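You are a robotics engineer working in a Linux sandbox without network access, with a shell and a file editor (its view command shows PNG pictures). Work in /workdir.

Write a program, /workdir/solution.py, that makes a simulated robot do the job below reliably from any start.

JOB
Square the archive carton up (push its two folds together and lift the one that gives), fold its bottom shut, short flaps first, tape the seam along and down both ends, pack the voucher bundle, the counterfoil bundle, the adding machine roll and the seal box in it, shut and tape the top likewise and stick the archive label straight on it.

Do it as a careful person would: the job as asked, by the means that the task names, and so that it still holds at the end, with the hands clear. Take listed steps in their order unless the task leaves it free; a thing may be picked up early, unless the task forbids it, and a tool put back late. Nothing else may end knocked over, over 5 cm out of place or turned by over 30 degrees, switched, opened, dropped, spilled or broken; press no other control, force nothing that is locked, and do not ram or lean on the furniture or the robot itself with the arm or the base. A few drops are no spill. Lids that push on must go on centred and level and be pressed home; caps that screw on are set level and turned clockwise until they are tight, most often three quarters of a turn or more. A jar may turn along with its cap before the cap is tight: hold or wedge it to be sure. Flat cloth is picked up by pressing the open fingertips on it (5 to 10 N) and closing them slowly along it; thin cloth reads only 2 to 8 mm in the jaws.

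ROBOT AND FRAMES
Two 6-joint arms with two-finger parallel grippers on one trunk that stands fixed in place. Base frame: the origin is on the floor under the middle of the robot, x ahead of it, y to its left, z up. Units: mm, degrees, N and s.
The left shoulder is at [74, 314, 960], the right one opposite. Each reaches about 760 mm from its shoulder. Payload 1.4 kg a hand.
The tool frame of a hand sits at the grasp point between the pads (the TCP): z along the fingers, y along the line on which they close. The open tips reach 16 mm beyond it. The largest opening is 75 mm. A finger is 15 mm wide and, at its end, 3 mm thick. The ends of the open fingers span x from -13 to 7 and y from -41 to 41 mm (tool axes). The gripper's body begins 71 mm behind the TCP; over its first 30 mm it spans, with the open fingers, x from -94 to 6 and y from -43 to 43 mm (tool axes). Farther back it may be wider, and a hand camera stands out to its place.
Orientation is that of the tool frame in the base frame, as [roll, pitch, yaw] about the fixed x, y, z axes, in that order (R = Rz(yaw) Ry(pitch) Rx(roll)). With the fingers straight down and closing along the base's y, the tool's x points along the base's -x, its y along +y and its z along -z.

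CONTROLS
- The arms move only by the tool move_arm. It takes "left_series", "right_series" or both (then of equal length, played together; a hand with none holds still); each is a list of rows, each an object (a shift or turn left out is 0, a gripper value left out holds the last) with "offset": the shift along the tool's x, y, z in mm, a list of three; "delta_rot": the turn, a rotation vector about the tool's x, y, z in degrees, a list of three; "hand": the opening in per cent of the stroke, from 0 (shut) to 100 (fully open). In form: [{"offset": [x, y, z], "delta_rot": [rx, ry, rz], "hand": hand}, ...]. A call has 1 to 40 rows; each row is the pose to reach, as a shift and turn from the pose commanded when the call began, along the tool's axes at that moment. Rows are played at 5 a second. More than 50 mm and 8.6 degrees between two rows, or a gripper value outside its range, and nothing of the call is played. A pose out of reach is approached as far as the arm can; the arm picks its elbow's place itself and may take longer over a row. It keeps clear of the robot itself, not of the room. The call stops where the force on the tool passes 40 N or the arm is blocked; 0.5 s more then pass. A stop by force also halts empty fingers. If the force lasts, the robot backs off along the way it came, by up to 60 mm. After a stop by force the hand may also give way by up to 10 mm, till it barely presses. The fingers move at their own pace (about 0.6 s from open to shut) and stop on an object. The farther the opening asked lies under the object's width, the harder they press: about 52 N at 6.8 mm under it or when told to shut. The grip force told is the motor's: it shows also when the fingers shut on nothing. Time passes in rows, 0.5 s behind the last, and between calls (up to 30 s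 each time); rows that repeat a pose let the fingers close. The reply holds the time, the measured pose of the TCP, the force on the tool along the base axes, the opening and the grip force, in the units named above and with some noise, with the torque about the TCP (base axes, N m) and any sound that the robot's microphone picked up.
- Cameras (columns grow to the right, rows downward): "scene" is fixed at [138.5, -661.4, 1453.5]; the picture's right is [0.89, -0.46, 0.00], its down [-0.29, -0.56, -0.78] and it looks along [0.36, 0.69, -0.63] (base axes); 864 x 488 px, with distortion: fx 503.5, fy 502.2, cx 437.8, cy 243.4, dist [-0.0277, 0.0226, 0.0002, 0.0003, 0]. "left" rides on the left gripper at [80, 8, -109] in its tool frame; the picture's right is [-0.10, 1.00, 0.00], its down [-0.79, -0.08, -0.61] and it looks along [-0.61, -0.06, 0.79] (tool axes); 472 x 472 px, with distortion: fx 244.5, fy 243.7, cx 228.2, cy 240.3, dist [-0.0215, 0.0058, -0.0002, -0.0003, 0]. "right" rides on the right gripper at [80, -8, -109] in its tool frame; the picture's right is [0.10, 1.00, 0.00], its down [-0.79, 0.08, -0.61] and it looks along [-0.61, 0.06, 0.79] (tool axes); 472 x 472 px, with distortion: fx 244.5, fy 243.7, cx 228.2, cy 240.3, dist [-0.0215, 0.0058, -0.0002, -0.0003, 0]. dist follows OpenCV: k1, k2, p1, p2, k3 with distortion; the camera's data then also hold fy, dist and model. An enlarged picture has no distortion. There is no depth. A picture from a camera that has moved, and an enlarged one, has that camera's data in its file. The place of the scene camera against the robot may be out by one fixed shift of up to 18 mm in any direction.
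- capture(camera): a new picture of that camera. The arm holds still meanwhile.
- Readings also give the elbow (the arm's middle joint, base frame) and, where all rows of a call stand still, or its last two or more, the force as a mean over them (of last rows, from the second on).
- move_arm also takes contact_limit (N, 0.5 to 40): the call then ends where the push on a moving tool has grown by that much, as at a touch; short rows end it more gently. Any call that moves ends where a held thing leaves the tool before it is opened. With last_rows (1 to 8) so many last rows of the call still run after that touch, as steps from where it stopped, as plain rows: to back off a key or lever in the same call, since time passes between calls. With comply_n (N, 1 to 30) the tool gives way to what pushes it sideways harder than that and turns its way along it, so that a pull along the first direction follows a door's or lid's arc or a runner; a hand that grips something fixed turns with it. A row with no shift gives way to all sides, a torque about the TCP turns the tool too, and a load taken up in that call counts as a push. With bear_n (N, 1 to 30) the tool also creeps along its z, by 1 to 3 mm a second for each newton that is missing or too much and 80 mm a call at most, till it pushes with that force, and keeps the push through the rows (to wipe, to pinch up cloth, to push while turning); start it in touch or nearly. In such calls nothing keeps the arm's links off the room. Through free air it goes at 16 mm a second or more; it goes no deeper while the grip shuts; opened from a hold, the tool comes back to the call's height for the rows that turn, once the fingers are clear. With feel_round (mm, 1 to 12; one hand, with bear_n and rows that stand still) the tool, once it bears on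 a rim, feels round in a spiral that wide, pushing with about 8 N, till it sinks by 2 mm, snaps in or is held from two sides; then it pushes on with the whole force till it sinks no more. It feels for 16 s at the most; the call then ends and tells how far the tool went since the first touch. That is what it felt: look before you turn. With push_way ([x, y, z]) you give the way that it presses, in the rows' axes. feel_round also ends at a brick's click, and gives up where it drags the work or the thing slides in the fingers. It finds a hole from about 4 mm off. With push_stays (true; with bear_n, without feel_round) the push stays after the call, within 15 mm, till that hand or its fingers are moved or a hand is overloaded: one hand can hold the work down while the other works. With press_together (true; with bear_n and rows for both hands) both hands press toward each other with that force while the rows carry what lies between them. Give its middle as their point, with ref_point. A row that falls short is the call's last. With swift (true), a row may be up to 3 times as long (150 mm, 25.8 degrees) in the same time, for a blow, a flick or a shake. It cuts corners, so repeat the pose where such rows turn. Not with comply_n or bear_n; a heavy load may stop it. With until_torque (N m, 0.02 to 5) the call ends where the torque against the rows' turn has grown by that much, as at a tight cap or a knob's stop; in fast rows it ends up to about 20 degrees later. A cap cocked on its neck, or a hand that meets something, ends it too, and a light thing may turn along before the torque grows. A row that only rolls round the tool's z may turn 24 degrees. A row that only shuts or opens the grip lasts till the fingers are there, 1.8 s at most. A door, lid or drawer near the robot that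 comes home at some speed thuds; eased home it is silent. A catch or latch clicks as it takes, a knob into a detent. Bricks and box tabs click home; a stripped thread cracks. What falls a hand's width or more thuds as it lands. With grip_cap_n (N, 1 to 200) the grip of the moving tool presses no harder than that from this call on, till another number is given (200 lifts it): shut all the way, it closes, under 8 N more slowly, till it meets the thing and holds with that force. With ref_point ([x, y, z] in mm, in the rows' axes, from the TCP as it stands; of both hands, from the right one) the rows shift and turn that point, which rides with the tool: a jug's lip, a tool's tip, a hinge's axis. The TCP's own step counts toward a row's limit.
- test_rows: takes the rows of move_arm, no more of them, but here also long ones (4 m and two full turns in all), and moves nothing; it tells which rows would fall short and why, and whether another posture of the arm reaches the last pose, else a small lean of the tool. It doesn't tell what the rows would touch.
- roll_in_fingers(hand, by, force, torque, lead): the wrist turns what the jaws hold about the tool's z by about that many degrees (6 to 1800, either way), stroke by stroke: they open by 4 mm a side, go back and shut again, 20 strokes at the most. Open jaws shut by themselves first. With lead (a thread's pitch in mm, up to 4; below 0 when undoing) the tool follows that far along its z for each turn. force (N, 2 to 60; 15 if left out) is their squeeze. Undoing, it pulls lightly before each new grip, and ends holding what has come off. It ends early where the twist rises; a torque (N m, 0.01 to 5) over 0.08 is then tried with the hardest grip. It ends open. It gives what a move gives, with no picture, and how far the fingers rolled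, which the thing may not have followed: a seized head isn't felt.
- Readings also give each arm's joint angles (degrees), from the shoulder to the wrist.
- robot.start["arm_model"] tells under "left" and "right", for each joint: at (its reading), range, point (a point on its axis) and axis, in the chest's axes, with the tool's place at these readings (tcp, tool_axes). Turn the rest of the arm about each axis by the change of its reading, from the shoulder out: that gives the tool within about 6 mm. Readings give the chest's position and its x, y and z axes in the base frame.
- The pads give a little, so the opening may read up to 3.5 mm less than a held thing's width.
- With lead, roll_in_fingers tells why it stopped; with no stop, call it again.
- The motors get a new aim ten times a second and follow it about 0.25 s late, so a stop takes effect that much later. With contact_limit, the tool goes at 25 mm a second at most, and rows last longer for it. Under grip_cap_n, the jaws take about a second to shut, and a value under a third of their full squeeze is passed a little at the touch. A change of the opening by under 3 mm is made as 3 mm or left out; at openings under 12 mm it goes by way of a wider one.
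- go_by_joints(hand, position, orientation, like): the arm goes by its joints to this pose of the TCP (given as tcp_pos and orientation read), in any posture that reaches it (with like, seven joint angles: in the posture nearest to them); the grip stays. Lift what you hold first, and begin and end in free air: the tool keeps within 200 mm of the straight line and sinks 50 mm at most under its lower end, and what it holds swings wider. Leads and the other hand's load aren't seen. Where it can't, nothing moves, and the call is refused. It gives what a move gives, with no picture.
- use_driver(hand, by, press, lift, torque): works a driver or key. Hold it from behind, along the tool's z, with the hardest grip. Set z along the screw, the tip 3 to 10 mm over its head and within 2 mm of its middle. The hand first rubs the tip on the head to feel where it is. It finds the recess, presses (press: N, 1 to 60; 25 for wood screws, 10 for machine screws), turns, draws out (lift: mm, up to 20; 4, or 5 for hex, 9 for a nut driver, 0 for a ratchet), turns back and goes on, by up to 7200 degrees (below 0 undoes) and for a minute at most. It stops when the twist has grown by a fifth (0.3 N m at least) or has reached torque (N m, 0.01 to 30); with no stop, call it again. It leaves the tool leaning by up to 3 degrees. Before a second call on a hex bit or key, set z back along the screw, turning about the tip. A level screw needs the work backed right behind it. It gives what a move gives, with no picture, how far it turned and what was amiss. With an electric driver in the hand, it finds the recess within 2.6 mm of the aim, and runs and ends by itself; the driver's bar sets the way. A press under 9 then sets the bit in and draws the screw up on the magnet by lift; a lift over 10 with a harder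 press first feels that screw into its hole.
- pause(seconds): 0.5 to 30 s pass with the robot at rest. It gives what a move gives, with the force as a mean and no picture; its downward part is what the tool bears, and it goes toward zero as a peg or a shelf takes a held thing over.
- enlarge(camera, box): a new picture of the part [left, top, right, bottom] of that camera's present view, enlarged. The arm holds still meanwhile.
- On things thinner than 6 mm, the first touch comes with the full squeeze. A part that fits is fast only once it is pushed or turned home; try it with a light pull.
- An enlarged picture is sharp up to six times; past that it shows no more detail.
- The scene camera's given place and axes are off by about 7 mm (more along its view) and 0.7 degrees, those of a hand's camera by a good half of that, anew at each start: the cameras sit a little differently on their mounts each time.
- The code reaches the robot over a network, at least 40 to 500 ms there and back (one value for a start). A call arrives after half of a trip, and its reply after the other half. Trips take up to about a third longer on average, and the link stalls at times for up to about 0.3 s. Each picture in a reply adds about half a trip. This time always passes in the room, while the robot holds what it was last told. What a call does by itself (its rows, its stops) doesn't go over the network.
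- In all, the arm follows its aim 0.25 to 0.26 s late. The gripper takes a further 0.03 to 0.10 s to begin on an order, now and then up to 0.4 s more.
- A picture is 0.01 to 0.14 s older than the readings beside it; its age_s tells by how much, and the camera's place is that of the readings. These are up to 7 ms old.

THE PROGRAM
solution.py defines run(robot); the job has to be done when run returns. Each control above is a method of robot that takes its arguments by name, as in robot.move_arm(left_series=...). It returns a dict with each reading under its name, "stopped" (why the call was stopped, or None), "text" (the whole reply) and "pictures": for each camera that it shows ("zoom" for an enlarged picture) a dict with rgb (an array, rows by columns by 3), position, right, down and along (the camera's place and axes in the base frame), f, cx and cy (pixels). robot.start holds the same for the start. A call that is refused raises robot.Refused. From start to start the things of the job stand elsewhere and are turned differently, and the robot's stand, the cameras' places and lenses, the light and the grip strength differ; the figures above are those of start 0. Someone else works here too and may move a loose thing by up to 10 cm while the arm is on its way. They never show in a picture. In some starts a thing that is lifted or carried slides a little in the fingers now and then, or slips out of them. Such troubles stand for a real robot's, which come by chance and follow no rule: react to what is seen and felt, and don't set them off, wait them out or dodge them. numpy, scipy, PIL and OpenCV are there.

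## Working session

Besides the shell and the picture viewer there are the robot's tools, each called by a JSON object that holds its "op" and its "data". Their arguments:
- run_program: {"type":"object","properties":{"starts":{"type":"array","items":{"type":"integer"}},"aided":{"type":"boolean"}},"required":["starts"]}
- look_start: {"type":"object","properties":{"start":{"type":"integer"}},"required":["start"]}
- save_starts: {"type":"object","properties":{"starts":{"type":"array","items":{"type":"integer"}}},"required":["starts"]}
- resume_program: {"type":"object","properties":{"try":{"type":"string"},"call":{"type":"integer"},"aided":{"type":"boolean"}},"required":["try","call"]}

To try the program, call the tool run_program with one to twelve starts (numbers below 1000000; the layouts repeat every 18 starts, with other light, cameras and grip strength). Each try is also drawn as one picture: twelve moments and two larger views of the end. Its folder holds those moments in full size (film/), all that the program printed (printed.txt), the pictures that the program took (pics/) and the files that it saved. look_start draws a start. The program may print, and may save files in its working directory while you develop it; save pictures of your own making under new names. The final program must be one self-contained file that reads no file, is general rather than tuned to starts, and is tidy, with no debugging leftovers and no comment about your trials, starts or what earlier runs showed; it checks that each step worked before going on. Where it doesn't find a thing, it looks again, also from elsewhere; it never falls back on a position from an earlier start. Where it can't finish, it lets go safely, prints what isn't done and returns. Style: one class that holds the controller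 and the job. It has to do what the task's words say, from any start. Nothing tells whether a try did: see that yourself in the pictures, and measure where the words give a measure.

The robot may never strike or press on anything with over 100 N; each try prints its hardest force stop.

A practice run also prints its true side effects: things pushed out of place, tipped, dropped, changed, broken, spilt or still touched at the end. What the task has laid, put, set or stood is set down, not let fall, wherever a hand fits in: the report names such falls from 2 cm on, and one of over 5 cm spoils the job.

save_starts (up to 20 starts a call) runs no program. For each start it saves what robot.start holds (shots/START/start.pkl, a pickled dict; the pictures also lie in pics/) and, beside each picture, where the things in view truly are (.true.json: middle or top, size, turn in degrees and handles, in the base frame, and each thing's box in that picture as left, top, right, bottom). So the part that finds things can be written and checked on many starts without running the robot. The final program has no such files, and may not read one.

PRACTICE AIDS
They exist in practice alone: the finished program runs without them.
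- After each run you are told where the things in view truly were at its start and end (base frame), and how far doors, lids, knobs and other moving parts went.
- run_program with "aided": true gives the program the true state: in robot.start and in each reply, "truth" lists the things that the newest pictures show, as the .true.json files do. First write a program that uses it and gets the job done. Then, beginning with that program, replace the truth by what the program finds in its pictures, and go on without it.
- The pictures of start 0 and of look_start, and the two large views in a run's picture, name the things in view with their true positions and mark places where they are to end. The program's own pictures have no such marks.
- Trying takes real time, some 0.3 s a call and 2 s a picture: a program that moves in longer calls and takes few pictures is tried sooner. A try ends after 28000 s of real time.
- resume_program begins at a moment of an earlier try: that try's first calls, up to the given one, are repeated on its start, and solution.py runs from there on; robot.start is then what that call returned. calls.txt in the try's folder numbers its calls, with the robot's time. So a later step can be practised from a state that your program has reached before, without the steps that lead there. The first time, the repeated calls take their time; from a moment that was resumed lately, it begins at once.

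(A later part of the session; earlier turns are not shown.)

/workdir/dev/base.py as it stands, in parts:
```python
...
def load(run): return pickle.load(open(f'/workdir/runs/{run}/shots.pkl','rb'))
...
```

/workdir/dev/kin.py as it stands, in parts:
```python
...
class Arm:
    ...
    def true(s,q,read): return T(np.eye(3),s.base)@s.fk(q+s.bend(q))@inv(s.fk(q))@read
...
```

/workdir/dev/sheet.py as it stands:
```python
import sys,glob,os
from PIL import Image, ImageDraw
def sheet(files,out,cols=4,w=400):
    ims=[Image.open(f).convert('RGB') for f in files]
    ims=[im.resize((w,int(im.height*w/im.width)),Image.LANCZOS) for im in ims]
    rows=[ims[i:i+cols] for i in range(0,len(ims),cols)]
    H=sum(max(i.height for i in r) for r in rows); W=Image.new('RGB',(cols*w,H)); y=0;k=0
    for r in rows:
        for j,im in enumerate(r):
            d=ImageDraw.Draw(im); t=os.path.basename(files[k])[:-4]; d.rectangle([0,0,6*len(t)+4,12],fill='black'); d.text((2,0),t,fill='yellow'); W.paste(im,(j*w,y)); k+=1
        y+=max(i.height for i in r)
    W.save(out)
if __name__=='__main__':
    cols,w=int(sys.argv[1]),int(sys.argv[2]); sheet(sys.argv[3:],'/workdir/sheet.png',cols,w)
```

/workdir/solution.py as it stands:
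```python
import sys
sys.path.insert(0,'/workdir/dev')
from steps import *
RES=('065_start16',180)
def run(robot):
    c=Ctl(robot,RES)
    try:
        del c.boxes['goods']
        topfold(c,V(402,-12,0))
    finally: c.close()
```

```bash
cd /workdir; cat dev/steps.py; cat dev/res.sh dev/dry.py
```

```text
from base import *
SG={'left':1,'right':-1}
def square(c):
    def R(p,psi=0,t=2,o=.15,d=12):
        r=np.radians(psi); k=(-(2+d)*np.sin(r),(3+.29*d)*np.cos(r),14-d)
        return turn(tip(p,(o,0,-1),(-np.cos(r),-np.sin(r),0),k),(-t,0,0),p)
    def L(p,t=30,w=3): return turn(tip(p,(0.1,0,-1),(-1,0,0),(3,w,15)),(-t,0,0),p)
    def arc(a):
        r=np.radians(a); K=V(480,-116,753)+153*V(0,-np.cos(r),np.sin(r))+V(0,0,3)
        return R(K,np.interp(a,[35,70],[0,85]),np.interp(a,[14,60,85,110,150],[2,2,14,14,0]),.15+a/400,np.interp(a,[14,45,90,150],[11,16,20,20]))
    c.go(left=L((480,120,900)),right=R((480,-286,900)),hand={'left':0,'right':0})
    c.move(left=[L((480,120,770)),L((480,120,750))],right=[R((480,-286,780)),R((480,-286,762))])
    c.move(left=L((480,107,750)),right=R((480,-272,762)),speed=25,push={'left':(0,-5,-1),'right':(0,5,0)},hold=3)
    c.move(right=R((480,-268,797)),speed=25)
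    c.move(left=c.goal['left'],right=c.goal['right'],push={'left':(0,-26,-1),'right':(0,26,-2)},least=10)
    last=14
    for a,H,Vv in ((25,14,4),(40,9,4),(70,6,8),(88,3.5,14)):
        c.move(left=c.goal['left'],right=[arc(x) for x in np.linspace(last,a,4)[1:]],speed=70,push={'left':(0,-H*.6,-1),'right':(0,H,-Vv)}); last=a
    c.move(left=[L((480,125,760)),L((470,190,900))],push=False)
    c.go(left=tip((400,280,950),(.3,0,-1)))
    for a,H,Vv in ((100,1,13),(115,0,7),(132,0,6)):
        c.move(right=[arc(x) for x in np.linspace(last,a,4)[1:]],speed=70,push={'right':(0,H,-Vv)}); last=a
    c.status(a,'right'); c.angles(); c.call('pause',seconds=6)
    c.move(right=[arc(x) for x in (115,100)]+[shift(arc(90),(0,-30,30))],speed=80,push=False); c.angles('free')
def clamp(h,C,pitch,out=0,g=29,yaw=0,flip=0):
    R=rv([0,0,yaw]); n=R@V(0,-SG[h],0); f=np.radians(pitch); p=R@V(np.sin(f),0,-np.cos(f)); g=np.radians(g)
    return tip(V(*C)-n*(112+out),np.cos(g)*n+np.sin(g)*p,(np.sin(g)*n-np.cos(g)*p)*(1-2*flip),(-2,0,14) if flip else (7,0,14))
def both(f): return {h:f(h) for h in SIDES}
def cen(c,d=(477,0)): return V(*c.truth.get('archive carton',{'centre':d})['centre'][:2],0)
def shortflap(h,C,a,zh,r=52,lean=30):
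    s=SG[h]; a=np.radians(a); l=np.radians(lean); p=C+V(0,s*(111.5-r*np.sin(a)+3*np.cos(a)),zh+r*np.cos(a)+3*np.sin(a))
    return tip(p,(.2,-s*np.sin(l),-np.cos(l)),(0,s,0),(0,0,14))
def pinch(h,P,pitch,psi=15,yaw=0):
    """tool pinching a long flap at P; flap runs along y, pitch 90 = lying, 0 = upright"""
    s=SG[h]; f=np.radians(pitch); a=V(np.sin(f),0,-np.cos(f)); b=V(0,s,0); p=np.radians(psi); R=rv([0,0,yaw])
    return pose(P,R@(np.cos(p)*a-np.sin(p)*b),R@(np.sin(p)*a+np.cos(p)*b))
def room16(c):
    c.box('table',(725,0,700),(800,2000,100)); c.box('deck',(0,0,790),(300,1000,200)); c.box('feeder',(439,-400,799),(120,118,76))
    c.box('gun',(550,-490,790),(120,340,60)); c.box('leaflet',(690,0,850),(100,400,200))
    c.box('goods',(495,275,775),(240,150,50),-9)
def flap(C,n,half,zh,a,r,side=0):
    """point on a flap's outer face and its inward normal; n = outward wall normal"""
    a=np.radians(a); n=V(*n); out=n*np.cos(a)+V(0,0,np.sin(a)); up=V(0,0,np.cos(a))-n*np.sin(a)
    return C+n*half+V(0,0,zh)+up*r+out*2.5+side*V(-n[1],n[0],0),-out
def hinge(a,k=.007,f=.09): return f+k*min(a,40)
def gunpose(C,psi,s,z,lam):
    return T(rv([0,0,psi]),C)@T(rv([-lam,0,0])@np.array([[0,0,-1],[0,-1,0],[-1,0,0.]]),(0,s,z))
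def grasp(beta=0,u=-193): b=np.radians(beta); return pose((u,32,4),(np.sin(b),0,-np.cos(b)),(1,0,0))
def view(c,h,X,cam,spread=40,want=20):
    """reachable, clear tool pose whose camera stands near cam and sees X in the free half of its picture"""
    rng=np.random.default_rng(1); o='left' if h=='right' else 'right'; other=c.arm[o].balls(c.qg[o],c.open[o]); best=None
    for i in range(250):
        p=V(*cam)+rng.normal(0,spread,3); up=rng.normal(0,1,3)
        z=unit(X-p); x=unit(up-z*(up@z)); M=pose((0,0,0),z,x)@T(rv([0,rng.uniform(5,25),0]),np.zeros(3)); M[:3,3]=p-M[:3,:3]@V(80,0,-109)
        d=np.linalg.norm(p-V(*cam))
        if best and d>best[0]: continue
        q,e=c.arm[h].ik(M,it=15)
        if e<1 and c.arm[h].margin(q)>4 and c.clear(h,q,c.open[h],other)[0]>want: best=(d,M)
    return best[1]
def ori(az,lean,roll=0): return rv([0,0,az])@rv([0,-lean,0])@np.diag([-1.,1,-1])@rv([0,0,roll])
def tp(R,p,k=(0,0,14)): return T(R,np.asarray(p,float)-R@V(*k))
def frame(C,psi,z=0): return T(rv([0,0,psi]),(C[0],C[1],z))
def boxat(c):
    t=c.truth['archive carton']; psi=t['yaw']+90; return V(*t['centre'][:2],0)+rv([0,0,psi])@V(76,0,0),psi
EDGES=np.vstack([np.linspace(V(*a)*(1,s,1),V(*b)*(1,s,1),40) for s in (1,-1) for a,b in (((7,3,15),(7,20,-60)),((-2,3,14),(-57,12,-40)))])
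def touch(R,p,n,out=0):
    """shut fingers with the tip at p (z below the top edge), moved along n till they just touch the wall"""
    M=tp(R,p); P=at(M,EDGES); n=V(*n); return shift(M,n*(out-((P-p)@n)[P[:,2]<0].min()))
def swivel(c,C,p0,p1,top):
    if p1>p0: L={'left':lambda o:touch(ori(-75,36,-15),V(77,80,-28),(1,0,0),o),'right':lambda o:touch(ori(15,30,0),V(-77,-85,-28),(-1,0,0),o)}
    else: L={'left':lambda o:touch(ori(-60,28,-25),V(55,113,-28),(0,1,0),o),'right':lambda o:touch(ori(15,22,15),V(-55,-113,-28),(0,-1,0),o)}
    c.box('carton',frame(C,0,750+(top+48-750)/2)[:3,3],(156,230,top+48-750),p0)
    c.go(**both(lambda h:shift(frame(C,p0,top)@L[h](22),(0,0,60))),hand={'left':0,'right':0}); del c.boxes['carton']
    c.move(**both(lambda h:[frame(C,p0,top)@L[h](o) for o in (18,3)]),speed=100)
    c.move(**both(lambda h:[frame(C,p,top)@L[h](0) for p in np.linspace(p0,p1,7)]),speed=60); c.status('turned'); c.angles()
    c.move(**both(lambda h:[frame(C,p1,top)@L[h](20),shift(frame(C,p1,top)@L[h](30),(0,0,70))])); c.angles()
G0=T(np.array([[0,1,0],[-1,0,0],[0,0,1.]]),V(510,-613,791))
def fetch(c,C,psi,top,G0=G0):
    K=frame(C,psi,top); S=lambda z,y=40:K@tp(ori(-90,48),(0,y,z),(4,0,14)); g=G0@grasp(); hgt=top-750
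    c.box('carton',C+V(0,0,750+(hgt+48)/2),(156,230,hgt+48),psi)
    c.go(left=S(75),right=shift(g,(0,0,70)),hand={'left':80,'right':55}); del c.boxes['carton']
    c.move(right=g,speed=80); c.grip('right',0)
    c.move(left=S(32),speed=60,push={'left':(0,0,-3)})
    c.move(left=S(2),speed=40,push={'left':(0,0,-15)}); c.status('straddle','left'); c.angles()
    c.box('carton',C+V(0,0,750+hgt/2),(156,230,hgt),psi)
    GT=grasp(); a=c.arm['right']; a.weight=3.9; a.com=at(inv(GT),(-125,45,0)); a.point=at(inv(GT),(0,0,0))
    c.move(right=[shift(g,(0,0,40)),turn(shift(g,(-10,0,130)),(0,-25,0))],speed=100)
    del c.boxes['gun']; a.load=np.c_[at(inv(GT),[(0,0,-12),(0,0,12),(-12,24,0),(-105,57,0),(-240,32,0),(-280,32,0),(-50,20,0)]),[16,16,14,54,22,25,26]]
    c.go(right=gunpose(C,psi,-165,top-18,-8)@GT); c.status('there','right'); c.angles()
def roller(c,C,psi,top):
    K=frame(C,psi,top); R=K[:3,:3]; GT=grasp()
    def to(s,z,lam,F,n=None,look=0):
        n!=-1 and c.firm('right',None if n is None else R[:,n]); c.move(right=gunpose(C,psi,s,top+z,lam)@GT,speed=40,spin=20,push={'right':R@V(0,*F)},least=3)
        M=inv(K)@c.pos['right']@inv(GT); b=boxat(c); c.log((s,z,lam),'roller',M[:3,3],'u',M[:3,0]*57.3,'box',(b[0]-C)[:2],b[1])
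        if look: c.shot('left')
        return M[:3,3]
    return to
def lay(c,C,psi,top):
    to=roller(c,C,psi,top); K=frame(C,psi,top); R=K[:3,:3]; Y,Z=1,2; c.boxes.pop('carton',0)
    to(-140,-50,-8,(0,0)); to(-135,-50,-8,(0,0)); to(-124,-50,-8,(4,0))
    for z in (-33,-16,-2): to(-124,z,-8,(4,0),Y)
    to(-122,14,-4,(0.5,0),Y); to(-108,15.5,0,(1,-1)); to(-100,12.5,0,(1,-6))
    for s in (-70,-42,-14): to(s,12.5,0,(1,-6),Z)
    H=lambda z:K@tp(ori(-152,48,-75),(58,40,z))
    c.move(left=shift(c.goal['left'],R@V(20,20,30)),push={'left':(0,0,0)},hand={'left':0})
    c.move(left=H(25)); c.move(left=H(1),push={'left':(0,0,-15)},speed=50); c.status('hold','left')
    for s,lam in ((16,3),(46,8),(76,15),(106,22)): to(s,12.5,lam,(0.5,-6),Z)
    to(116,14,26,(0,0)); to(129,6,32,(0,0)); to(129,-6,38,(0,0)); to(125,-8,40,(-4,0),look=1)
def stow(c,C,psi,top,G0=G0):
    g=G0@grasp(); hgt=top-750; a=c.arm['right']
    c.move(left=[shift(c.goal['left'],(0,0,15)),shift(c.goal['left'],(0,40,70))],push={'left':(0,0,0)})
    c.box('carton',C+V(0,0,750+hgt/2),(156,230,hgt),psi); c.want['right']=np.zeros(6)
    c.go(right=turn(shift(g,(-10,0,130)),(0,-25,0)))
    c.move(right=[shift(g,(0,0,40)),shift(g,(0,0,12))],speed=100); c.status('over','right')
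    c.move(right=shift(g,(0,0,-1)),speed=30); a.weight=0; a.load=(); a.point=(0,0,12)
    c.move(right=g,least=3); c.status('laid','right'); c.grip('right',55)
    c.move(right=shift(g,(0,0,70))); c.box('gun',(550,-490,790),(120,340,60)); c.log(c.truth['red tape gun'])
def tumble(c,C,X=430):
    P=C+V(-58,0,880); p0=55; Z=lambda t:750+130*np.cos(np.radians(t))+134*np.sin(np.radians(t))
    def K(P,t,o=0):
        p=p0-t; g=min(24,np.degrees(np.arcsin(min(1,.22/np.cos(np.radians(p))))))
        return dict(left=clamp('left',P,p,o,g,0,1),right=clamp('right',P,55,o,23,0,1))
    c.box('carton',C+V(0,0,834),(156,230,168))
    c.go(**K(P,0,25),hand={'left':62,'right':0}); del c.boxes['carton']
    c.move(**K(P,0,1),speed=60)
    c.move(**K(P,0),push={'left':(0,-10,.5),'right':(0,10,.5)},least=4); c.status('clamped'); c.angles()
    for t,x,up in ((0,P[0],18),(20,P[0]+10,18),(45,X-25,18),(70,X,18),(84,X,12),(84,X,0),(86,X,-3)):
        c.move(**K(V(x,C[1],Z(t)+up),t),speed=70,spin=25); c.status(t); c.angles()
    c.move(**K(V(X,C[1],Z(90)),86),push=False,least=3); c.angles()
    c.move(**K(V(X,C[1],Z(90)+8),80,20)); c.angles()
def upend(c,C,L,X,Y,yaw=0):
    """C centre of the lying walls; L pinch to far end; X,Y target centre"""
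    h='left'; P=C+rv([0,0,yaw])@V(-105,55,908); hgt=156
    c.box('carton',C+V(L/2-113,0,750+hgt/2),(L+14,230,hgt),yaw)
    c.go(left=local(pinch(h,P,78,yaw=yaw),(0,0,-45)),hand={h:45}); del c.boxes['carton']
    c.move(left=pinch(h,P,78,yaw=yaw),speed=100); c.grip(h,0); c.status('pinched',h); c.angles()
    arc=lambda t,up=0:V(X-79+151*np.sin(np.radians(t))-L*np.cos(np.radians(t)),Y+55,750+L*np.sin(np.radians(t))+151*np.cos(np.radians(t))+up)
    for t,k in ((12,0),(30,.25),(50,.6),(70,1)):
        p=arc(t,22); p[:2]=P[:2]*(1-k)+arc(70)[:2]*k
        c.move(left=pinch(h,p,90-t,yaw=yaw*(1-k)),speed=80,spin=30); c.status(t,h); c.angles()
    c.move(left=pinch(h,arc(72,-2),18),speed=30); c.status('down',h); c.angles()
    c.grip(h,30); c.angles()
    c.move(left=[pinch(h,arc(t),18) for t in (78,84,90)],speed=40); c.status('flat',h); c.angles()
    c.move(left=[shift(c.goal[h],(-8,5,25)),shift(pinch(h,arc(90),30),(-20,20,70))]); c.angles()
def upright(c,h,p,az,k=(0,0,0)):
    a=c.arm[h]; out=np.degrees(np.arctan2(p[1]-a.pt[0][1],p[0]-a.pt[0][0]))
    for pitch in range(0,40,2):
        R=rv([0,0,out])@rv([0,-pitch,0])@rv([0,0,az-out])@np.diag([1.,-1,-1]); M=tp(R,p,k)
        for q0 in ([0,40,90,0,90,80],[0,40,90,0,90,-80]):
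            q,e=a.ik(M,q0)
            if e<1 and a.margin(q)>2 and a.ik(local(M,(0,0,-50)),q)[1]<1: return M,q,pitch
def pack(c,C,psi):
    h='left'; a=c.arm[h]; K=frame(C,psi)
    for name,x,floor,turnby in (('voucher bundle',26,757,0),('counterfoil bundle',-28,757,0),('adding machine roll',26,785,0),('seal box',-28,781,90)):
        t=c.truth[name]; size=V(*t['size']); P=V(*t['centre']); yaw=t['yaw']+turnby
        if turnby: size=size[[1,0,2]]
        p=P+V(0,0,size[2]/2-3); opts=[o for o in (upright(c,h,p,yaw+d) for d in (0,180)) if o]; G,q,pitch=max(opts,key=lambda o:a.margin(o[1])-o[2]*9+min(0,118-abs(o[1][5])-10))
        c.box('carton',C+V(0,0,834),(156,230,168),psi)
        c.go(left=local(G,(0,0,-60)),hand={h:min(100,(size[1]+18)/.75)})
        c.move(left=G,speed=80); c.grip(h,0,grip_cap_n=14); c.status(name,h)
        a.weight=1; corners=at(inv(G)@frame(P,yaw,P[2]),[size/2*(i,j,k) for i in (-1,1) for j in (-1,1) for k in (-1,1)]); a.load=np.c_[corners,[4]*8]
        c.move(left=local(G,(0,0,-60)),speed=100)
        M,q,pitch=upright(c,h,at(K,(x,0,floor+size[2]+4)),psi+90)
        M=shift(M,(0,0,floor+2-at(M,corners)[:,2].min())); q=a.ik(M,q)[0]
        B=a.balls(q,size[1]+8); B=B[B[:,2]-B[:,3]<920]; Q=at(inv(K),B[:,:3]); lo,hi=(Q-B[:,3:]).min(0),(Q+B[:,3:]).max(0)
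        M=shift(M,K[:3,1]*-(lo[1]+hi[1])/2); c.log('pitch',pitch,'extent',lo,hi)
        ups=[]
        for z in (50,100,150,190):
            ups.append(upright(c,h,M[:3,3]+V(0,0,z),psi+90)[0])
        c.go(left=ups[-1]); del c.boxes['carton']
        c.move(left=ups[-2::-1]+[shift(M,(0,0,10))],speed=120); c.move(left=M,speed=40); c.status('in',h); c.angles()
        c.grip(h,(c.open[h]+9)/.75); a.weight=0; a.load=()
        c.move(left=[shift(M,(0,0,25))]+ups[:3],speed=150); c.log(c.truth[name]['centre'],c.truth[name]['yaw'],c.truth[name]['tilt']); c.angles()
def plough(h,C,zh,a,y=0):
    N={'left':-1,'right':1}
    b=np.radians(min(a,50)); k=max(0,a-50)/40; p=V(76*np.sin(b),76*np.cos(b))-(V(26,15) if h=='left' else V(22,18)); p=p+(V(52,2)-p)*k
    P=C+V(N[h]*(76-p[0]),y+SG[h]*(2-11*(1-k)),zh+p[1]); M=pinch('right',V(0,0,0),35,50)
    return tip(P,(0,-.766,-.643),(-1,0,0),(0,0,14)) if h=='left' else tip(P,M[:3,2],M[:3,0],(0,0,14))
def ploughF(h,a): return V(SG[h]*np.interp(a,[0,20,50,90],[2,3,3,0]),0,-np.interp(a,[0,20,50,90],[2,3.5,4,8]))
def topfold(c,C,zh=839):
    def S(h,a):
        p,n=flap(C+V(-25*(h=='left')*min(1,a/60),0,0),(0,SG[h],0),111.5,zh,a,58)
        return tp(ori(-76,38) if h=='left' else ori(103,45,180),p)
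    F=lambda h,a:flap(C,(0,SG[h],0),111.5,zh,a,58)[1]*hinge(a)/.058
    c.box('carton',C+V(0,0,834),(156,230,168))
    c.go(**both(lambda h:shift(S(h,0),(0,SG[h]*30,0))),hand={'left':0,'right':0}); del c.boxes['carton']
    c.move(**both(lambda h:S(h,0)),speed=60); last=0
    for a in (20,45,70,92):
        c.move(**both(lambda h:[S(h,x) for x in np.linspace(last,a,4)[1:]]),speed=50,push=both(lambda h:F(h,a))); last=a; c.angles(a)
    c.status(); c.move(left=S('left',97),right=shift(S('right',90),(0,50,0)),speed=50,push={'right':(0,1,-3)}); c.angles()
    c.move(right=shift(S('right',90),(0,104,-1)),speed=50,push={'right':(0,1,-4)}); c.status('bar'); c.angles()
    c.move(left=[S('left',70),shift(S('left',45),(0,30,40)),shift(S('left',45),(-30,70,70))],right=shift(S('right',90),(0,104,-2)),push={'left':(0,0,0),'right':(0,0,-6)}); c.status('alone','right'); c.angles()
    c.zoom(C+V(0,0,850),230,'bar')
    L=lambda a,y=45:plough('left',C,zh+4,a,y)
    c.move(left=shift(L(0),(-10,0,22))); c.move(left=L(0),speed=60)
    for a in (15,35):
        c.move(left=L(a),speed=50,push={'left':ploughF('left',a)}); c.status(a,'left'); c.angles()
    c.zoom(C+V(0,0,850),230,'near')
    g=c.goal['right']; c.move(right=[shift(g,(5,-20,25)),shift(g,(10,-90,100))],push={'right':(0,0,0)},speed=100); c.angles('out')
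    for a,y in ((55,30),(75,15),(90,0)):
        c.move(left=L(a,y),speed=50,push={'left':ploughF('left',a)*(1+(a==90)*.6)}); c.status(a,'left'); c.angles()
    R=lambda a:plough('right',C,zh+4,a)
    c.box('carton',C+V(0,0,834),(156,230,168)); c.go(right=shift(R(0),(10,0,22))); del c.boxes['carton']; c.move(right=R(0),speed=60)
    for a in (15,32,50,70,90):
        c.move(right=R(a),speed=50,push={'right':ploughF('right',a)}); c.status(a,'right'); c.angles()
    c.move(**both(lambda h:[plough(h,C,zh+4,x) for x in (70,50,35)]+[shift(plough(h,C,zh+4,35),(0,SG[h]*60,40))]),speed=100,push=False); c.angles('free')
    c.zoom(C+V(0,0,850),230,'free')
#!/bin/bash
# newest run: log + sheet. args: cols width [grep pattern]
d=$(ls -dt /workdir/runs/*/ | head -1); cd $d; echo $d; grep -E "${3:-.}" log.txt | sed 's/ q \[.*//; s/  */ /g' | cut -c1-190
rm -f /workdir/sheet.png; f=$(ls s[0-9]*.png 2>/dev/null | grep -v s001_scene); [ -n "$f" ] && python3 /workdir/dev/sheet.py ${1:-3} ${2:-480} $f
import sys,os,importlib.util
os.makedirs('/tmp/dry',exist_ok=True); os.chdir('/tmp/dry'); sys.path.insert(0,'/workdir/dev')
from base import *
sp=importlib.util.spec_from_file_location('sol','/workdir/solution.py'); m=importlib.util.module_from_spec(sp); sp.loader.exec_module(m)
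try: m.run(Fake(16,getattr(m,'RES',None)))
finally:
    if len(sys.argv)>1: print(open('log.txt').read())
print('dry ok')
```

```bash
cd /workdir; bash dev/res.sh 3 520 | head -60; ls runs/066_start16 runs/066_start16/film | head -50; cat dev/vis.py
```

```text
/workdir/runs/066_start16/
[183 t=471] 20 carton [479.0, -10.0, 797.0] -90.0 90 183 backB=90 backT=-1 backW=92 frontB=90 frontT=-1 leftB=89? leftT=20 leftW=87 rightB=89 rightT=23 rightW=87
[184 t=472] 45 carton [479.0, -10.0, 797.0] -90.0 90 184 backB=90 backT=-1 backW=92 frontB=90 frontT=-1 leftB=89? leftT=45 leftW=87 rightB=89 rightT=49 rightW=87
[185 t=474] 70 carton [479.0, -10.0, 797.0] -90.0 90 185 backB=90 backT=-1 backW=92 frontB=90 frontT=-1 leftB=89? leftT=71 leftW=87 rightB=89 rightT=79 rightW=87
[186 t=475] 92 carton [479.0, -10.0, 797.0] -90.0 90 186 backB=90 backT=-1 backW=92 frontB=90 frontT=-1 leftB=89? leftT=100 leftW=87 rightB=89 rightT=96 rightW=87
[186 t=475] l p [378.1 51. 849.1] lag [-3.2 -1.2 1.4] 1.1 F [-0.4 -0.2 5.1] op 0.0
[186 t=475] r p [403.3 -80.6 848.8] lag [0.9 5.5 0.6] 2.0 F [-2.5 -1.9 7.7] op 0.0
[187 t=477] carton [478.0, 12.0, 797.0] -89.0 90 187 backB=90 backT=-1 backW=92 frontB=90 frontT=-1 leftB=89? leftT=100 leftW=87 rightB=89 rightT=90 rightW=87
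[188 t=479] bar l p [367. 58.4 835.4] lag [ 7.9 -8.4 10. ] 3.2 F [ 1.3 -0.3 2.9] op 0.0
[188 t=479] bar r p [408.4 21.6 851.5] lag [-4.2 7.2 -1.1] 1.4 F [-2.1 -3.8 7. ] op 0.0
[188 t=479] carton [474.0, 66.0, 797.0] -86.0 90 188 backB=90 backT=-1 backW=92 frontB=90 frontT=-1 leftB=89? leftT=71 leftW=87 rightB=89 rightT=91 rightW=87
[188 t=479] NEAR hands 5
[189 t=481] alone r p [408.8 21.3 850. ] lag [-4.6 7.6 -0.6] 2.1 F [ 0.4 -4.5 10.8] op 0.0
[189 t=481] carton [474.0, 66.0, 797.0] -86.0 90 189 backB=90 backT=-1 backW=92 frontB=90 frontT=-1 leftB=89? leftT=55 leftW=87 rightB=89 rightT=91 rightW=87
[193 t=488] 15 l p [310.4 36.4 919.8] lag [ 9.3 -1.7 -9.4] 2.9 F [-5.5 3.6 9.8] op 0.0
[193 t=488] carton [474.0, 66.0, 797.0] -86.0 90 193 backB=90 backT=7 backW=92 frontB=90 frontT=-1 leftB=89? leftT=55 leftW=87 rightB=89 rightT=91 rightW=87
[194 t=490] 35 l p [317.5 35.5 920.8] lag [ 26.1 -0.8 -21.5] 8.1 F [-11.1 7.9 14.2] op 0.0
[194 t=490] carton [481.0, 62.0, 797.0] -86.0 90 194 backB=90 backT=7 backW=92 frontB=90 frontT=-1 leftB=89? leftT=55 leftW=87 rightB=89 rightT=91 rightW=87
[196 t=493] out carton [505.0, 58.0, 797.0] -85.0 90 196 backB=90 backT=7 backW=92 frontB=90 frontT=-1 leftB=89? leftT=56 leftW=87 rightB=89 rightT=85 rightW=87
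[197 t=494] 55 l p [370.5 11.8 915. ] lag [ -9.8 9.3 -33.2] 7.0 F [-5.4 2.4 13.3] op 0.0
[197 t=494] carton [535.0, 47.0, 797.0] -84.0 90 197 backB=90 backT=7 backW=92 frontB=90? frontT=-1 leftB=89? leftT=56 leftW=87 rightB=89 rightT=85 rightW=87
[198 t=496] 75 l p [380.9 -1.5 913.6] lag [-10.4 13.1 -47.7] 9.9 F [-3.9 5.9 16.7] op 0.0
[198 t=496] carton [547.0, 38.0, 797.0] -83.0 90 198 backB=90 backT=7 backW=92 frontB=90? frontT=-1 leftB=89? leftT=56 leftW=87 rightB=89 rightT=85 rightW=87
[199 t=497] 90 l p [386.3 -10.7 907.3] lag [ -8.3 11.4 -53.3] 10.1 F [-6.4 8.8 26.3] op 0.0
[199 t=497] carton [554.0, 29.0, 797.0] -83.0 90 199 backB=90 backT=7 backW=92 frontB=90? frontT=-1 leftB=89? leftT=56 leftW=87 rightB=89 rightT=85 rightW=87
[202 t=507] 15 r p [478.8 -15.6 904.3] lag [-3.6 1.9 1.5] 0.6 F [6.4 0.1 3.5] op 0.0
[202 t=507] carton [554.0, 29.0, 797.0] -82.0 90 202 backB=90 backT=7 backW=92 frontB=90 frontT=-1 leftB=89? leftT=55 leftW=87? rightB=89 rightT=85 rightW=87
[203 t=509] 32 r p [465.8 -15.1 903.3] lag [-11.2 1.4 -6.5] 2.8 F [5.9 0.5 4.2] op 0.0
[203 t=509] carton [554.0, 29.0, 797.0] -82.0 90 203 backB=90 backT=7 backW=92 frontB=90 frontT=-1 leftB=89? leftT=55 leftW=87? rightB=89 rightT=85 rightW=87
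[204 t=510] 50 r p [463.4 -15.9 907.3] lag [-26.8 2.2 -26.1] 7.6 F [ 8.4 -2.3 7.2] op 0.0
[204 t=510] carton [554.0, 29.0, 797.0] -83.0 90 204 backB=90 backT=5 backW=92 frontB=90 frontT=-1 leftB=89? leftT=55 leftW=87? rightB=89 rightT=84 rightW=87
[205 t=512] move_arm STOP ['stopped in row 2 (right hand): the arm was blocked (hand on something outside); the commanded pose is now the measured one']
[205 t=512] 70 r p [472.5 -16.5 921.7] lag [0. 0. 0.] 0.0 F [ 0.8 -1.2 1.9] op 0.0
[205 t=512] carton [556.0, 29.0, 797.0] -82.0 90 205 backB=90 backT=1 backW=92 frontB=90 frontT=-1 leftB=89? leftT=55 leftW=87? rightB=89 rightT=52 rightW=87
[206 t=515] move_arm STOP ['stopped in row 9 (right hand): the arm was blocked (hand on something outside); the commanded pose is now the measured one']
[206 t=515] 90 r p [465.2 -17.7 928. ] lag [0. 0. 0.] 0.0 F [-0.8 -1. 0.5] op 0.0
[206 t=515] carton [556.0, 29.0, 797.0] -82.0 90 206 backB=90 backT=0 backW=92 frontB=90 frontT=-1 leftB=89? leftT=55 leftW=87? rightB=89 rightT=52 rightW=87
[207 t=518] free carton [555.0, 29.0, 797.0] -82.0 90 207 backB=90 backT=-1 backW=92 frontB=90 frontT=-1 leftB=89? leftT=55 leftW=87? rightB=89 rightT=52 rightW=87
[208 t=518] END
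runs/066_start16:
calls.txt
film
film.png
log.txt
pics
printed.txt
s190_scene_bar.png
s195_scene_near.png
s208_scene_free.png
shots.pkl
solution.py
state.pkl

runs/066_start16/film:
00_327s.png
01_345s.png
02_365s.png
03_365s.png
04_390s.png
05_415s.png
06_442s.png
07_468s.png
08_493s.png
09_493s.png
10_519s.png
11_519s.png
import numpy as np, cv2
from kin import *
from scipy.ndimage import map_coordinates
def unit(v):
    v=np.asarray(v,float); return v/np.linalg.norm(v)
def camT(p):
    R=np.c_[p['right'],p['down'],p['along']]; u,_,vt=np.linalg.svd(R); return T(u@vt,p['position'])
def proj(p,X):
    C=p['C']; Y=(np.asarray(X,float).reshape(-1,3)-C[:3,3])@C[:3,:3]; z=np.maximum(Y[:,2],1e-3); x=np.clip(Y[:,0]/z,-3,3); y=np.clip(Y[:,1]/z,-3,3)
    k1,k2,p1,p2,_=p.get('dist',np.zeros(5)); r=x*x+y*y; g=1+k1*r+k2*r*r
    return np.c_[p['cx']+p['f']*(x*g+2*p1*x*y+p2*(r+2*x*x)),p['cy']+p.get('fy',p['f'])*(y*g+p1*(r+2*y*y)+2*p2*x*y)]
def rays(p,uv):
    K=np.array([[p['f'],0,p['cx']],[0,p.get('fy',p['f']),p['cy']],[0,0,1.]])
    n=cv2.undistortPoints(np.asarray(uv,float).reshape(-1,1,2),K,np.asarray(p.get('dist',np.zeros(5)),float)).reshape(-1,2)
    d=np.c_[n,np.ones(len(n))]@p['C'][:3,:3].T; return d/np.linalg.norm(d,axis=1)[:,None]
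def onz(p,uv,z):
    d=rays(p,uv); o=p['C'][:3,3]; return o+d*((z-o[2])/d[:,2])[:,None]
def tri(obs):
    A=np.zeros((3,3)); b=np.zeros(3)
    for p,uv in obs:
        d=rays(p,uv)[0]; P=np.eye(3)-np.outer(d,d); A+=P; b+=P@p['C'][:3,3]
    X=np.linalg.solve(A,b); return X,[np.linalg.norm(proj(p,X)[0]-uv).round(1) for p,uv in obs]
def ortho(p,O,U,V,res=1.):
    """picture of the plane patch O + a U + b V"""
    nu,nv=int(np.linalg.norm(U)/res),int(np.linalg.norm(V)/res)
    a,b=np.meshgrid(np.arange(nu)*res,np.arange(nv)*res)
    X=np.asarray(O,float)+a[...,None]*unit(U)+b[...,None]*unit(V); uv=proj(p,X).reshape(nv,nu,2).astype(np.float32)
    return cv2.remap(p['rgb'],uv[...,0],uv[...,1],cv2.INTER_CUBIC)
def draw(p,polys,k=2,closed=True,col=(255,0,255)):
    im=cv2.resize(p['rgb'],None,fx=k,fy=k,interpolation=cv2.INTER_CUBIC)
    for P_ in polys:
        P_=np.asarray(P_,float).reshape(-1,3)
        X=np.concatenate([np.linspace(P_[i],P_[(i+1)%len(P_)],30) for i in range(len(P_))]); ok=((X-p['C'][:3,3])@p['C'][:3,2])>20
        for u in proj(p,X)[ok]:
            if abs(u).max()<2000: cv2.circle(im,(int(round(u[0]*k+(k-1)/2)),int(round(u[1]*k+(k-1)/2))),1 if len(P_)>1 else 3,col,-1)
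    return im
def show(ims,cols=2,out='/workdir/sheet.png',w=None):
    if w: ims=[cv2.resize(i,(w,int(i.shape[0]*w/i.shape[1])),interpolation=cv2.INTER_AREA) for i in ims]
    H=max(i.shape[0] for i in ims); W=max(i.shape[1] for i in ims)
    ims=[np.pad(i,((0,H-i.shape[0]),(0,W-i.shape[1]),(0,0))) for i in ims]
    while len(ims)%cols: ims.append(ims[0]*0)
    cv2.imwrite(out,np.vstack([np.hstack(ims[i:i+cols]) for i in range(0,len(ims),cols)])[:,:,::-1])
def fit_edges(views,model,x,sig,ranges=(8,4,2.5),step=6):
    """model(x): array n,2,3 of segments with the bright side on the left seen from above"""
    x=np.array(x,float); x0=x.copy(); S0=model(x); ts=[(i,t) for i,s in enumerate(S0) for t in np.linspace(.1,.9,max(2,int(np.linalg.norm(s[1]-s[0])/step)))]
    I=np.array([a for a,_ in ts]); t=np.array([b for _,b in ts])[:,None]
    def pts(x,dt=0): S=model(x); return S[I,0]*(1-t-dt)+S[I,1]*(t+dt)
    for rg in ranges:
        obs=[]
        for p in views:
            g=cv2.GaussianBlur(p['rgb'].astype(np.float32).mean(2),(0,0),.7); u=proj(p,pts(x)); d=proj(p,pts(x,.01))-u; d/=np.linalg.norm(d,axis=1)[:,None]+1e-9; n=np.c_[d[:,1],-d[:,0]]
            ok=(u[:,0]>10)&(u[:,0]<g.shape[1]-10)&(u[:,1]>10)&(u[:,1]<(g.shape[0]-10 if p['cam']=='scene' else 210))
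            k=np.arange(-rg,rg+.01,.25); q=u[:,None]+n[:,None]*k[None,:,None]
            pr=map_coordinates(g,[q[...,1],q[...,0]],order=1); gr=np.gradient(pr,axis=1)*4; gr=cv2.GaussianBlur(gr,(9,1),2); b=gr.argmax(1); ok&=(gr.max(1)>10)&(b>0)&(b<len(k)-1)
            obs.append((ok,u+n*k[b][:,None],n))
        def res(x):
            X=pts(x); return np.concatenate([((proj(p,X)-e)*n).sum(1)[ok] for p,(ok,e,n) in zip(views,obs)])
        for it in range(4):
            r=res(x); w=1/(1+(r/(rg/4))**2); J=np.array([(res(x+1e-3*e)-r)/1e-3 for e in np.eye(len(x))]).T
            x=x-np.linalg.solve((J*w[:,None]).T@J+np.diag(1/np.array(sig)**2),J.T@(w*r)+(x-x0)/np.array(sig)**2)
    return x,len(r),np.median(abs(r))
def grid(p,M,u,v,w,ur,vr,res=.4,step=20):
    """ortho picture in frame M: axes u, v (indices), third coordinate w; with a labelled grid"""
    k=3-u-v; O=np.zeros(3); O[u]=ur[0]; O[v]=vr[0]; O[k]=w
    im=ortho(p,M[:3,:3]@O+M[:3,3],M[:3,u]*(ur[1]-ur[0]),M[:3,v]*(vr[1]-vr[0]),res)
    im=(255*(im/255.)**.7).astype(np.uint8); ov=im.copy()
    su,sv=np.sign(ur[1]-ur[0]),np.sign(vr[1]-vr[0])
    for a in range(-1000,1300,step):
        x=int((a-ur[0])*su/res); y=int((a-vr[0])*sv/res)
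        cv2.line(ov,(x,0),(x,9999),(0,255,255),1); cv2.line(ov,(0,y),(9999,y),(0,255,255),1)
    im=cv2.addWeighted(im,.75,ov,.25,0)
    for a in range(-1000,1300,step):
        x=int((a-ur[0])*su/res); y=int((a-vr[0])*sv/res)
        cv2.putText(im,str(a),(x+2,11),0,.38,(255,255,0),1); cv2.putText(im,str(a),(0,y-2),0,.38,(255,255,0),1)
    return im
```

View /workdir/start0/pics/000_scene.png

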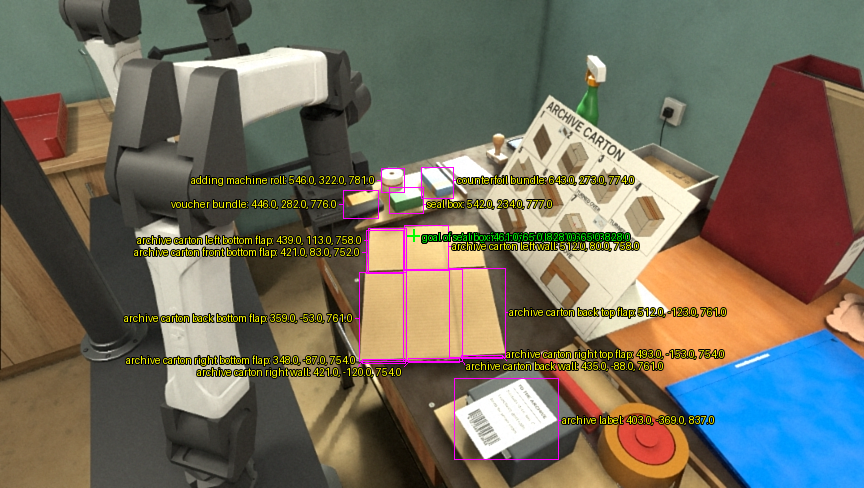

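```bash
cd /workdir; cat runs/032_start16/solution.py; echo ------; cat runs/034_start16/solution.py; echo -----; cat runs/041_start16/solution.py; echo ----; cat runs/030_start16/solution.py; echo ----; cat runs/058_start16/solution.py; grep -E "carton" runs/034_start16/log.txt | cut -c1-200 | tail -12
```

```text
import sys
sys.path.insert(0,'/workdir/dev')
from steps import *
RES=('030_start16',30)
def run(robot):
    c=Ctl(robot,RES)
    try:
        C=V(419,-22,0); c.box('carton',C+V(0,0,871),(156,230,243))
        def S(h,a):
            p,n=flap(C,(0,SG[h],0),111.5,913,a,58); l=np.radians(38)
            return tip(p,(.15,-SG[h]*np.sin(l),-np.cos(l)),(0,SG[h],0),(0,0,14))
        F=lambda h,a:flap(C,(0,SG[h],0),111.5,913,a,58)[1]*hinge(a)/.058
        c.go(**both(lambda h:shift(S(h,0),(0,SG[h]*30,0))),hand={'left':0,'right':0})
        del c.boxes['carton']
        c.move(**both(lambda h:S(h,0)),speed=60)
        last=0
        for a in (20,45,70,95,122):
            c.move(**both(lambda h:[S(h,x) for x in np.linspace(last,a,4)[1:]]),speed=50,push=both(lambda h:F(h,a))); last=a; c.status(a); c.angles()
        c.zoom(C+V(0,0,900),230,'short'); c.call('pause',seconds=3)
        c.move(**both(lambda h:[S(h,x) for x in (105,90,70,45)]),speed=100,push=False); c.angles('free')
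        c.move(**both(lambda h:shift(c.goal[h],(0,SG[h]*90,60))))
        c.zoom(C+V(0,0,900),230,'free'); c.angles(); c.call('pause',seconds=10); c.angles()
    finally: c.close()
------
import sys
sys.path.insert(0,'/workdir/dev')
from steps import *
RES=('032_start16',37)
def run(robot):
    c=Ctl(robot,RES)
    try:
        C=V(420,-21,0)
        def S(h,a):
            p,n=flap(C,(0,SG[h],0),111.5,913,a,58); l=np.radians(np.interp(a,[100,150],[38,14]))
            return tip(p,(.15,-SG[h]*np.sin(l),-np.cos(l)),(0,SG[h],0),(5,0,14))
        F=lambda h,a:flap(C,(0,SG[h],0),111.5,913,a,58)[1]*3.5
        def free(t):
            c.move(**both(lambda h:[S(h,x) for x in (120,100,80,55)]),speed=100,push=False); c.angles(t)
        def to(a):
            c.move(**both(lambda h:[S(h,x) for x in np.linspace(80,a,5)]),speed=60,push=both(lambda h:F(h,a))); c.status(a); c.angles()
        for i in range(2): c.call('pause',seconds=25); c.status(); c.angles()
        free('after 50 s'); to(140); free('again'); to(155); free('155'); c.call('pause',seconds=20); c.angles()
    finally: c.close()
-----
import sys
sys.path.insert(0,'/workdir/dev')
from steps import *
RES=('034_start16',45)
def run(robot):
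    c=Ctl(robot,RES)
    try:
        C=V(421,-21,0); N={'left':-1,'right':1}
        c.move(**both(lambda h:shift(c.goal[h],(0,SG[h]*80,60))))
        c.box('carton',C+V(0,0,871),(156,230,243))
        def L(h,a):
            b=np.radians(min(a,50)); k=max(0,a-50)/40; p=V(76*np.sin(b),76*np.cos(b))-(V(26,15) if h=='left' else V(22,18)); p=p+(V(52,2)-p)*k
            P=C+V(N[h]*(76-p[0]),SG[h]*(2-11*(1-k)),917+p[1]); M=pinch('right',V(0,0,0),35,50)
            return tip(P,(0,-.766,-.643),(-1,0,0),(0,0,14)) if h=='left' else tip(P,M[:3,2],M[:3,0],(0,0,14))
        F=lambda h,a:V(-N[h]*np.interp(a,[0,20,50,90],[2,3,3,0]),0,-np.interp(a,[0,20,50,90],[2,3.5,4,8]))
        c.go(**both(lambda h:shift(L(h,0),(N[h]*10,0,22))),hand={'left':0,'right':0})
        del c.boxes['carton']
        c.move(**both(lambda h:L(h,0)),speed=60,push=both(lambda h:F(h,0))); c.status(0); c.angles()
        last=0
        for a in (15,32,50,70,90):
            c.move(**both(lambda h:[L(h,x) for x in np.linspace(last,a,3)[1:]]),speed=50,push=both(lambda h:F(h,a))); last=a; c.status(a); c.angles()
        c.call('pause',seconds=3)
        c.move(**both(lambda h:[L(h,x) for x in (70,50,35)]+[shift(L(h,35),(0,SG[h]*60,40))]),speed=100,push=False); c.angles('free')
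        c.zoom(C+V(0,0,900),230,'free')
    finally: c.close()
----
import sys
sys.path.insert(0,'/workdir/dev')
from steps import *
RES=('029_start16',18)
def run(robot):
    c=Ctl(robot,RES)
    try:
        C=cen(c); h='left'; c.boxes.pop('carton',0)
        P=C+V(-43-62,55,903+5)
        c.move(left=local(pinch(h,P,82),(0,0,-50)),speed=100)
        c.move(left=pinch(h,P,82),speed=100); c.grip(h,0); c.status('pinched',h); c.angles()
        H=lambda t:750+228*np.sin(np.radians(t))+151*np.cos(np.radians(t))
        for x,t in ((372,12),(380,30),(400,50),(420,70)):
            c.move(left=pinch(h,V(x,25,H(t)+22),90-t),speed=80,spin=30); c.status(t,h); c.angles()
        c.move(left=pinch(h,V(420,25,H(72)-2),18),speed=30); c.status('down',h); c.angles()
        c.grip(h,30); c.angles()
        c.move(left=[pinch(h,V(340+151*np.sin(np.radians(t))-228*np.cos(np.radians(t)),25,H(t)),18) for t in (78,84,90)],speed=40); c.status('flat',h); c.angles()
        c.zoom(V(440,0,880),260,'down')
        c.move(left=[shift(c.goal[h],(-8,5,25)),pinch(h,V(440,80,1050),35)]); c.angles()
        c.zoom(V(440,0,880),260,'free')
    finally: c.close()
----
import sys
sys.path.insert(0,'/workdir/dev')
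from steps import *
RES=('056_start16',88)
def run(robot):
    c=Ctl(robot,RES)
    try:
        C=V(421,-25.2,0); top=918.5; psi=60; Y,Z=1,2
        to=roller(c,C,psi,top)
        to(97,12.5,47,(0,-5.5),Z); to(102,12.5,47,(0,-5.5),Z,1); to(104,12.5,47,(0,-1),-1)
        for s in (116,122,128,134):
            if to(s,-2,47,(0,-.5),-1)[2]<0: break
        to(118,-8,47,(-2,0),-1); to(118,-10,47,(-6,0),Y,1)
        for z in (-20,-32,-44): to(118,z,47,(-6,0),Y)
        c.shot('left'); to(118,-44,38,(-3,0),Y); to(120,-44,30,(-1,0),Y,1)
        to(150,-30,30,(0,0),-1); to(160,40,30,(0,0),look=1)
    finally: c.close()
[38 t=104]  carton [344.0, -21.0, 871.0] -88.0 90 38 backB=-1? backT=0? backW=92 frontB=-2 frontT=0 leftB=142 leftT=0 leftW=87 rightB=140 rightT=0 rightW=87
[39 t=130]  carton [344.0, -21.0, 871.0] -88.0 90 39 backB=-1? backT=0? backW=92 frontB=-2 frontT=0 leftB=142 leftT=0 leftW=87 rightB=142 rightT=0 rightW=87
[40 t=132] after 50 s carton [344.0, -21.0, 871.0] -88.0 90 40 backB=-1 backT=0? backW=92 frontB=-1 frontT=0? leftB=86 leftT=0 leftW=87 rightB=86 rightT=0 rightW=87
[41 t=135]  carton [344.0, -21.0, 871.0] -88.0 90 41 backB=-1 backT=0? backW=92 frontB=-1 frontT=0? leftB=148 leftT=0 leftW=87 rightB=142 rightT=0 rightW=87
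[42 t=138] again carton [344.0, -21.0, 871.0] -88.0 90 42 backB=-1 backT=0? backW=92 frontB=-1 frontT=0? leftB=87 leftT=0 leftW=87 rightB=86 rightT=0 rightW=87
[43 t=141]  carton [344.0, -21.0, 871.0] -88.0 90 43 backB=-1? backT=0? backW=92 frontB=-1 frontT=0 leftB=161 leftT=0 leftW=87 rightB=157 rightT=0 rightW=87
[44 t=144] 155 carton [344.0, -21.0, 871.0] -88.0 90 44 backB=-1 backT=0? backW=92 frontB=-1 frontT=0? leftB=91 leftT=0 leftW=87 rightB=89 rightT=0 rightW=87
[45 t=164]  carton [344.0, -21.0, 871.0] -88.0 90 45 backB=-1 backT=0? backW=92 frontB=-1 frontT=0? leftB=91 leftT=0 leftW=87 rightB=89 rightT=0 rightW=87
```

```bash
cd /workdir; cat runs/065_start16/solution.py; sed 's/ q \[.*//; s/  */ /g' runs/065_start16/log.txt | cut -c1-170 | grep -v "carton \[" | tail -40; python3 - <<'E'
import json
for t in json.load(open('shots/16/pics/000_scene.true.json')):
    print(t)
E
```

```text
import sys
sys.path.insert(0,'/workdir/dev')
from steps import *
RES=('064_start16',131)
def run(robot):
    c=Ctl(robot,RES)
    try:
        c.move(**both(lambda h:shift(c.goal[h],(0,SG[h]*20,60))))
        upend(c,V(442,-23,0),150,421,-25)
        C,psi=V(421,-25,0),0
        if not isinstance(robot,Fake):
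            c.zoom(V(420,-26,880),260,'up'); t=c.truth['archive carton']; psi=t['yaw']+90; C=V(*t['centre'][:2],0)-rv([0,0,psi])@V(76,0,0); c.log(C,psi)
        pack(c,C,psi)
        c.zoom(V(420,-26,880),260,'packed')
    finally: c.close()
[135 t=339] pinched l p [338.1 30. 919.4] lag [ -1.1 2. -11.4] 2.0 F [-0.7 -0.1 2.4] op 2.7
[136 t=340] 12 l p [335.9 35.4 943.9] lag [ 1.1 -3.4 6.9] 2.3 F [-0.3 -0.9 -3. ] op 2.7
[137 t=342] 30 l p [359. 33.3 969.7] lag [ 1.9 -1.7 8. ] 1.3 F [-1.3 -0.6 -1.2] op 2.7
[138 t=343] 50 l p [389.6 33.4 977.8] lag [ 4.7 -2.6 6.2] 1.3 F [-1.6 2.9 -2.8] op 2.7
[139 t=345] 70 l p [429. 32.2 961. ] lag [ 3.6 -2.2 3.6] 0.9 F [-1.7 2.1 -1.8] op 2.7
[140 t=347] down l p [441.6 29.8 944.3] lag [-2.3 0.2 -7. ] 1.3 F [-0.3 0.6 0.5] op 2.7
[142 t=351] flat l p [490.6 30.8 900.2] lag [ 2.4 -0.8 -0.2] 0.5 F [-1.8 0.2 0.3] op 22.4
[144 t=352] [407. -8. 0.] 0.0
[147 t=365] voucher bundle l p [394.4 282.3 787. ] lag [-0.4 -0.3 0. ] 0.3 F [ 0.1 -0. 0.3] op 50.0
[147 t=365] NEAR left goods -23
[148 t=366] pitch 0 extent [ -18.1 -112.4 761.4] [ 95. 102.5 999.4]
[151 t=378] in l p [434. -5. 785.7] lag [-1. 1.9 -1.7] 0.5 F [-1. -0.1 -1.5] op 50.0
[153 t=381] [433.0, -2.0, 771.0] 90.0 0
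[154 t=390] NEAR left leaflet -21
[156 t=394] counterfoil bundle l p [589.4 250. 783.8] lag [ 0.5 1. -0.8] 0.2 F [ 0.6 -0.1 0.3] op 43.9
[156 t=394] NEAR left goods -19
[157 t=396] pitch 0 extent [ -70.9 -114.9 760.5] [ 38.8 102.2 994.2]
[160 t=405] in l p [382.8 -3.8 801.8] lag [ -3.8 2.2 -21.8] 1.2 F [-1. -0.3 7. ] op 43.9
[162 t=408] [379.0, -3.0, 769.0] -91.0 0
[165 t=419] adding machine roll l p [498.7 310.2 796.1] lag [ 0.3 -0.2 0.9] 0.2 F [-0.2 0.1 0.2] op 52.4
[165 t=419] NEAR left goods -22
[166 t=421] pitch 0 extent [-20.1 -95.6 789.9] [ 76.4 27.8 970.3]
[169 t=433] in l p [430.9 25.1 826.9] lag [ 2. 0.8 -4.9] 0.1 F [-1.7 1.1 -0.2] op 52.4
[171 t=436] [431.0, 28.0, 804.0] 89.0 0
[174 t=446] seal box l p [484.3 222.5 786.6] lag [0.7 0.5 2.3] 0.1 F [ 0.8 -0.3 -0.2] op 39.4
[174 t=446] NEAR left goods -22
[175 t=447] pitch 0 extent [-71.2 -96. 784.7] [ 18.8 102.5 957.2]
[178 t=456] in l p [380.6 -13.9 813.7] lag [-1.6 2.7 -3.7] 0.5 F [-0.4 0.1 0.3] op 39.4
[180 t=460] [376.0, -14.0, 796.0] 180.0 0
[181 t=460] END
time_s
things
```

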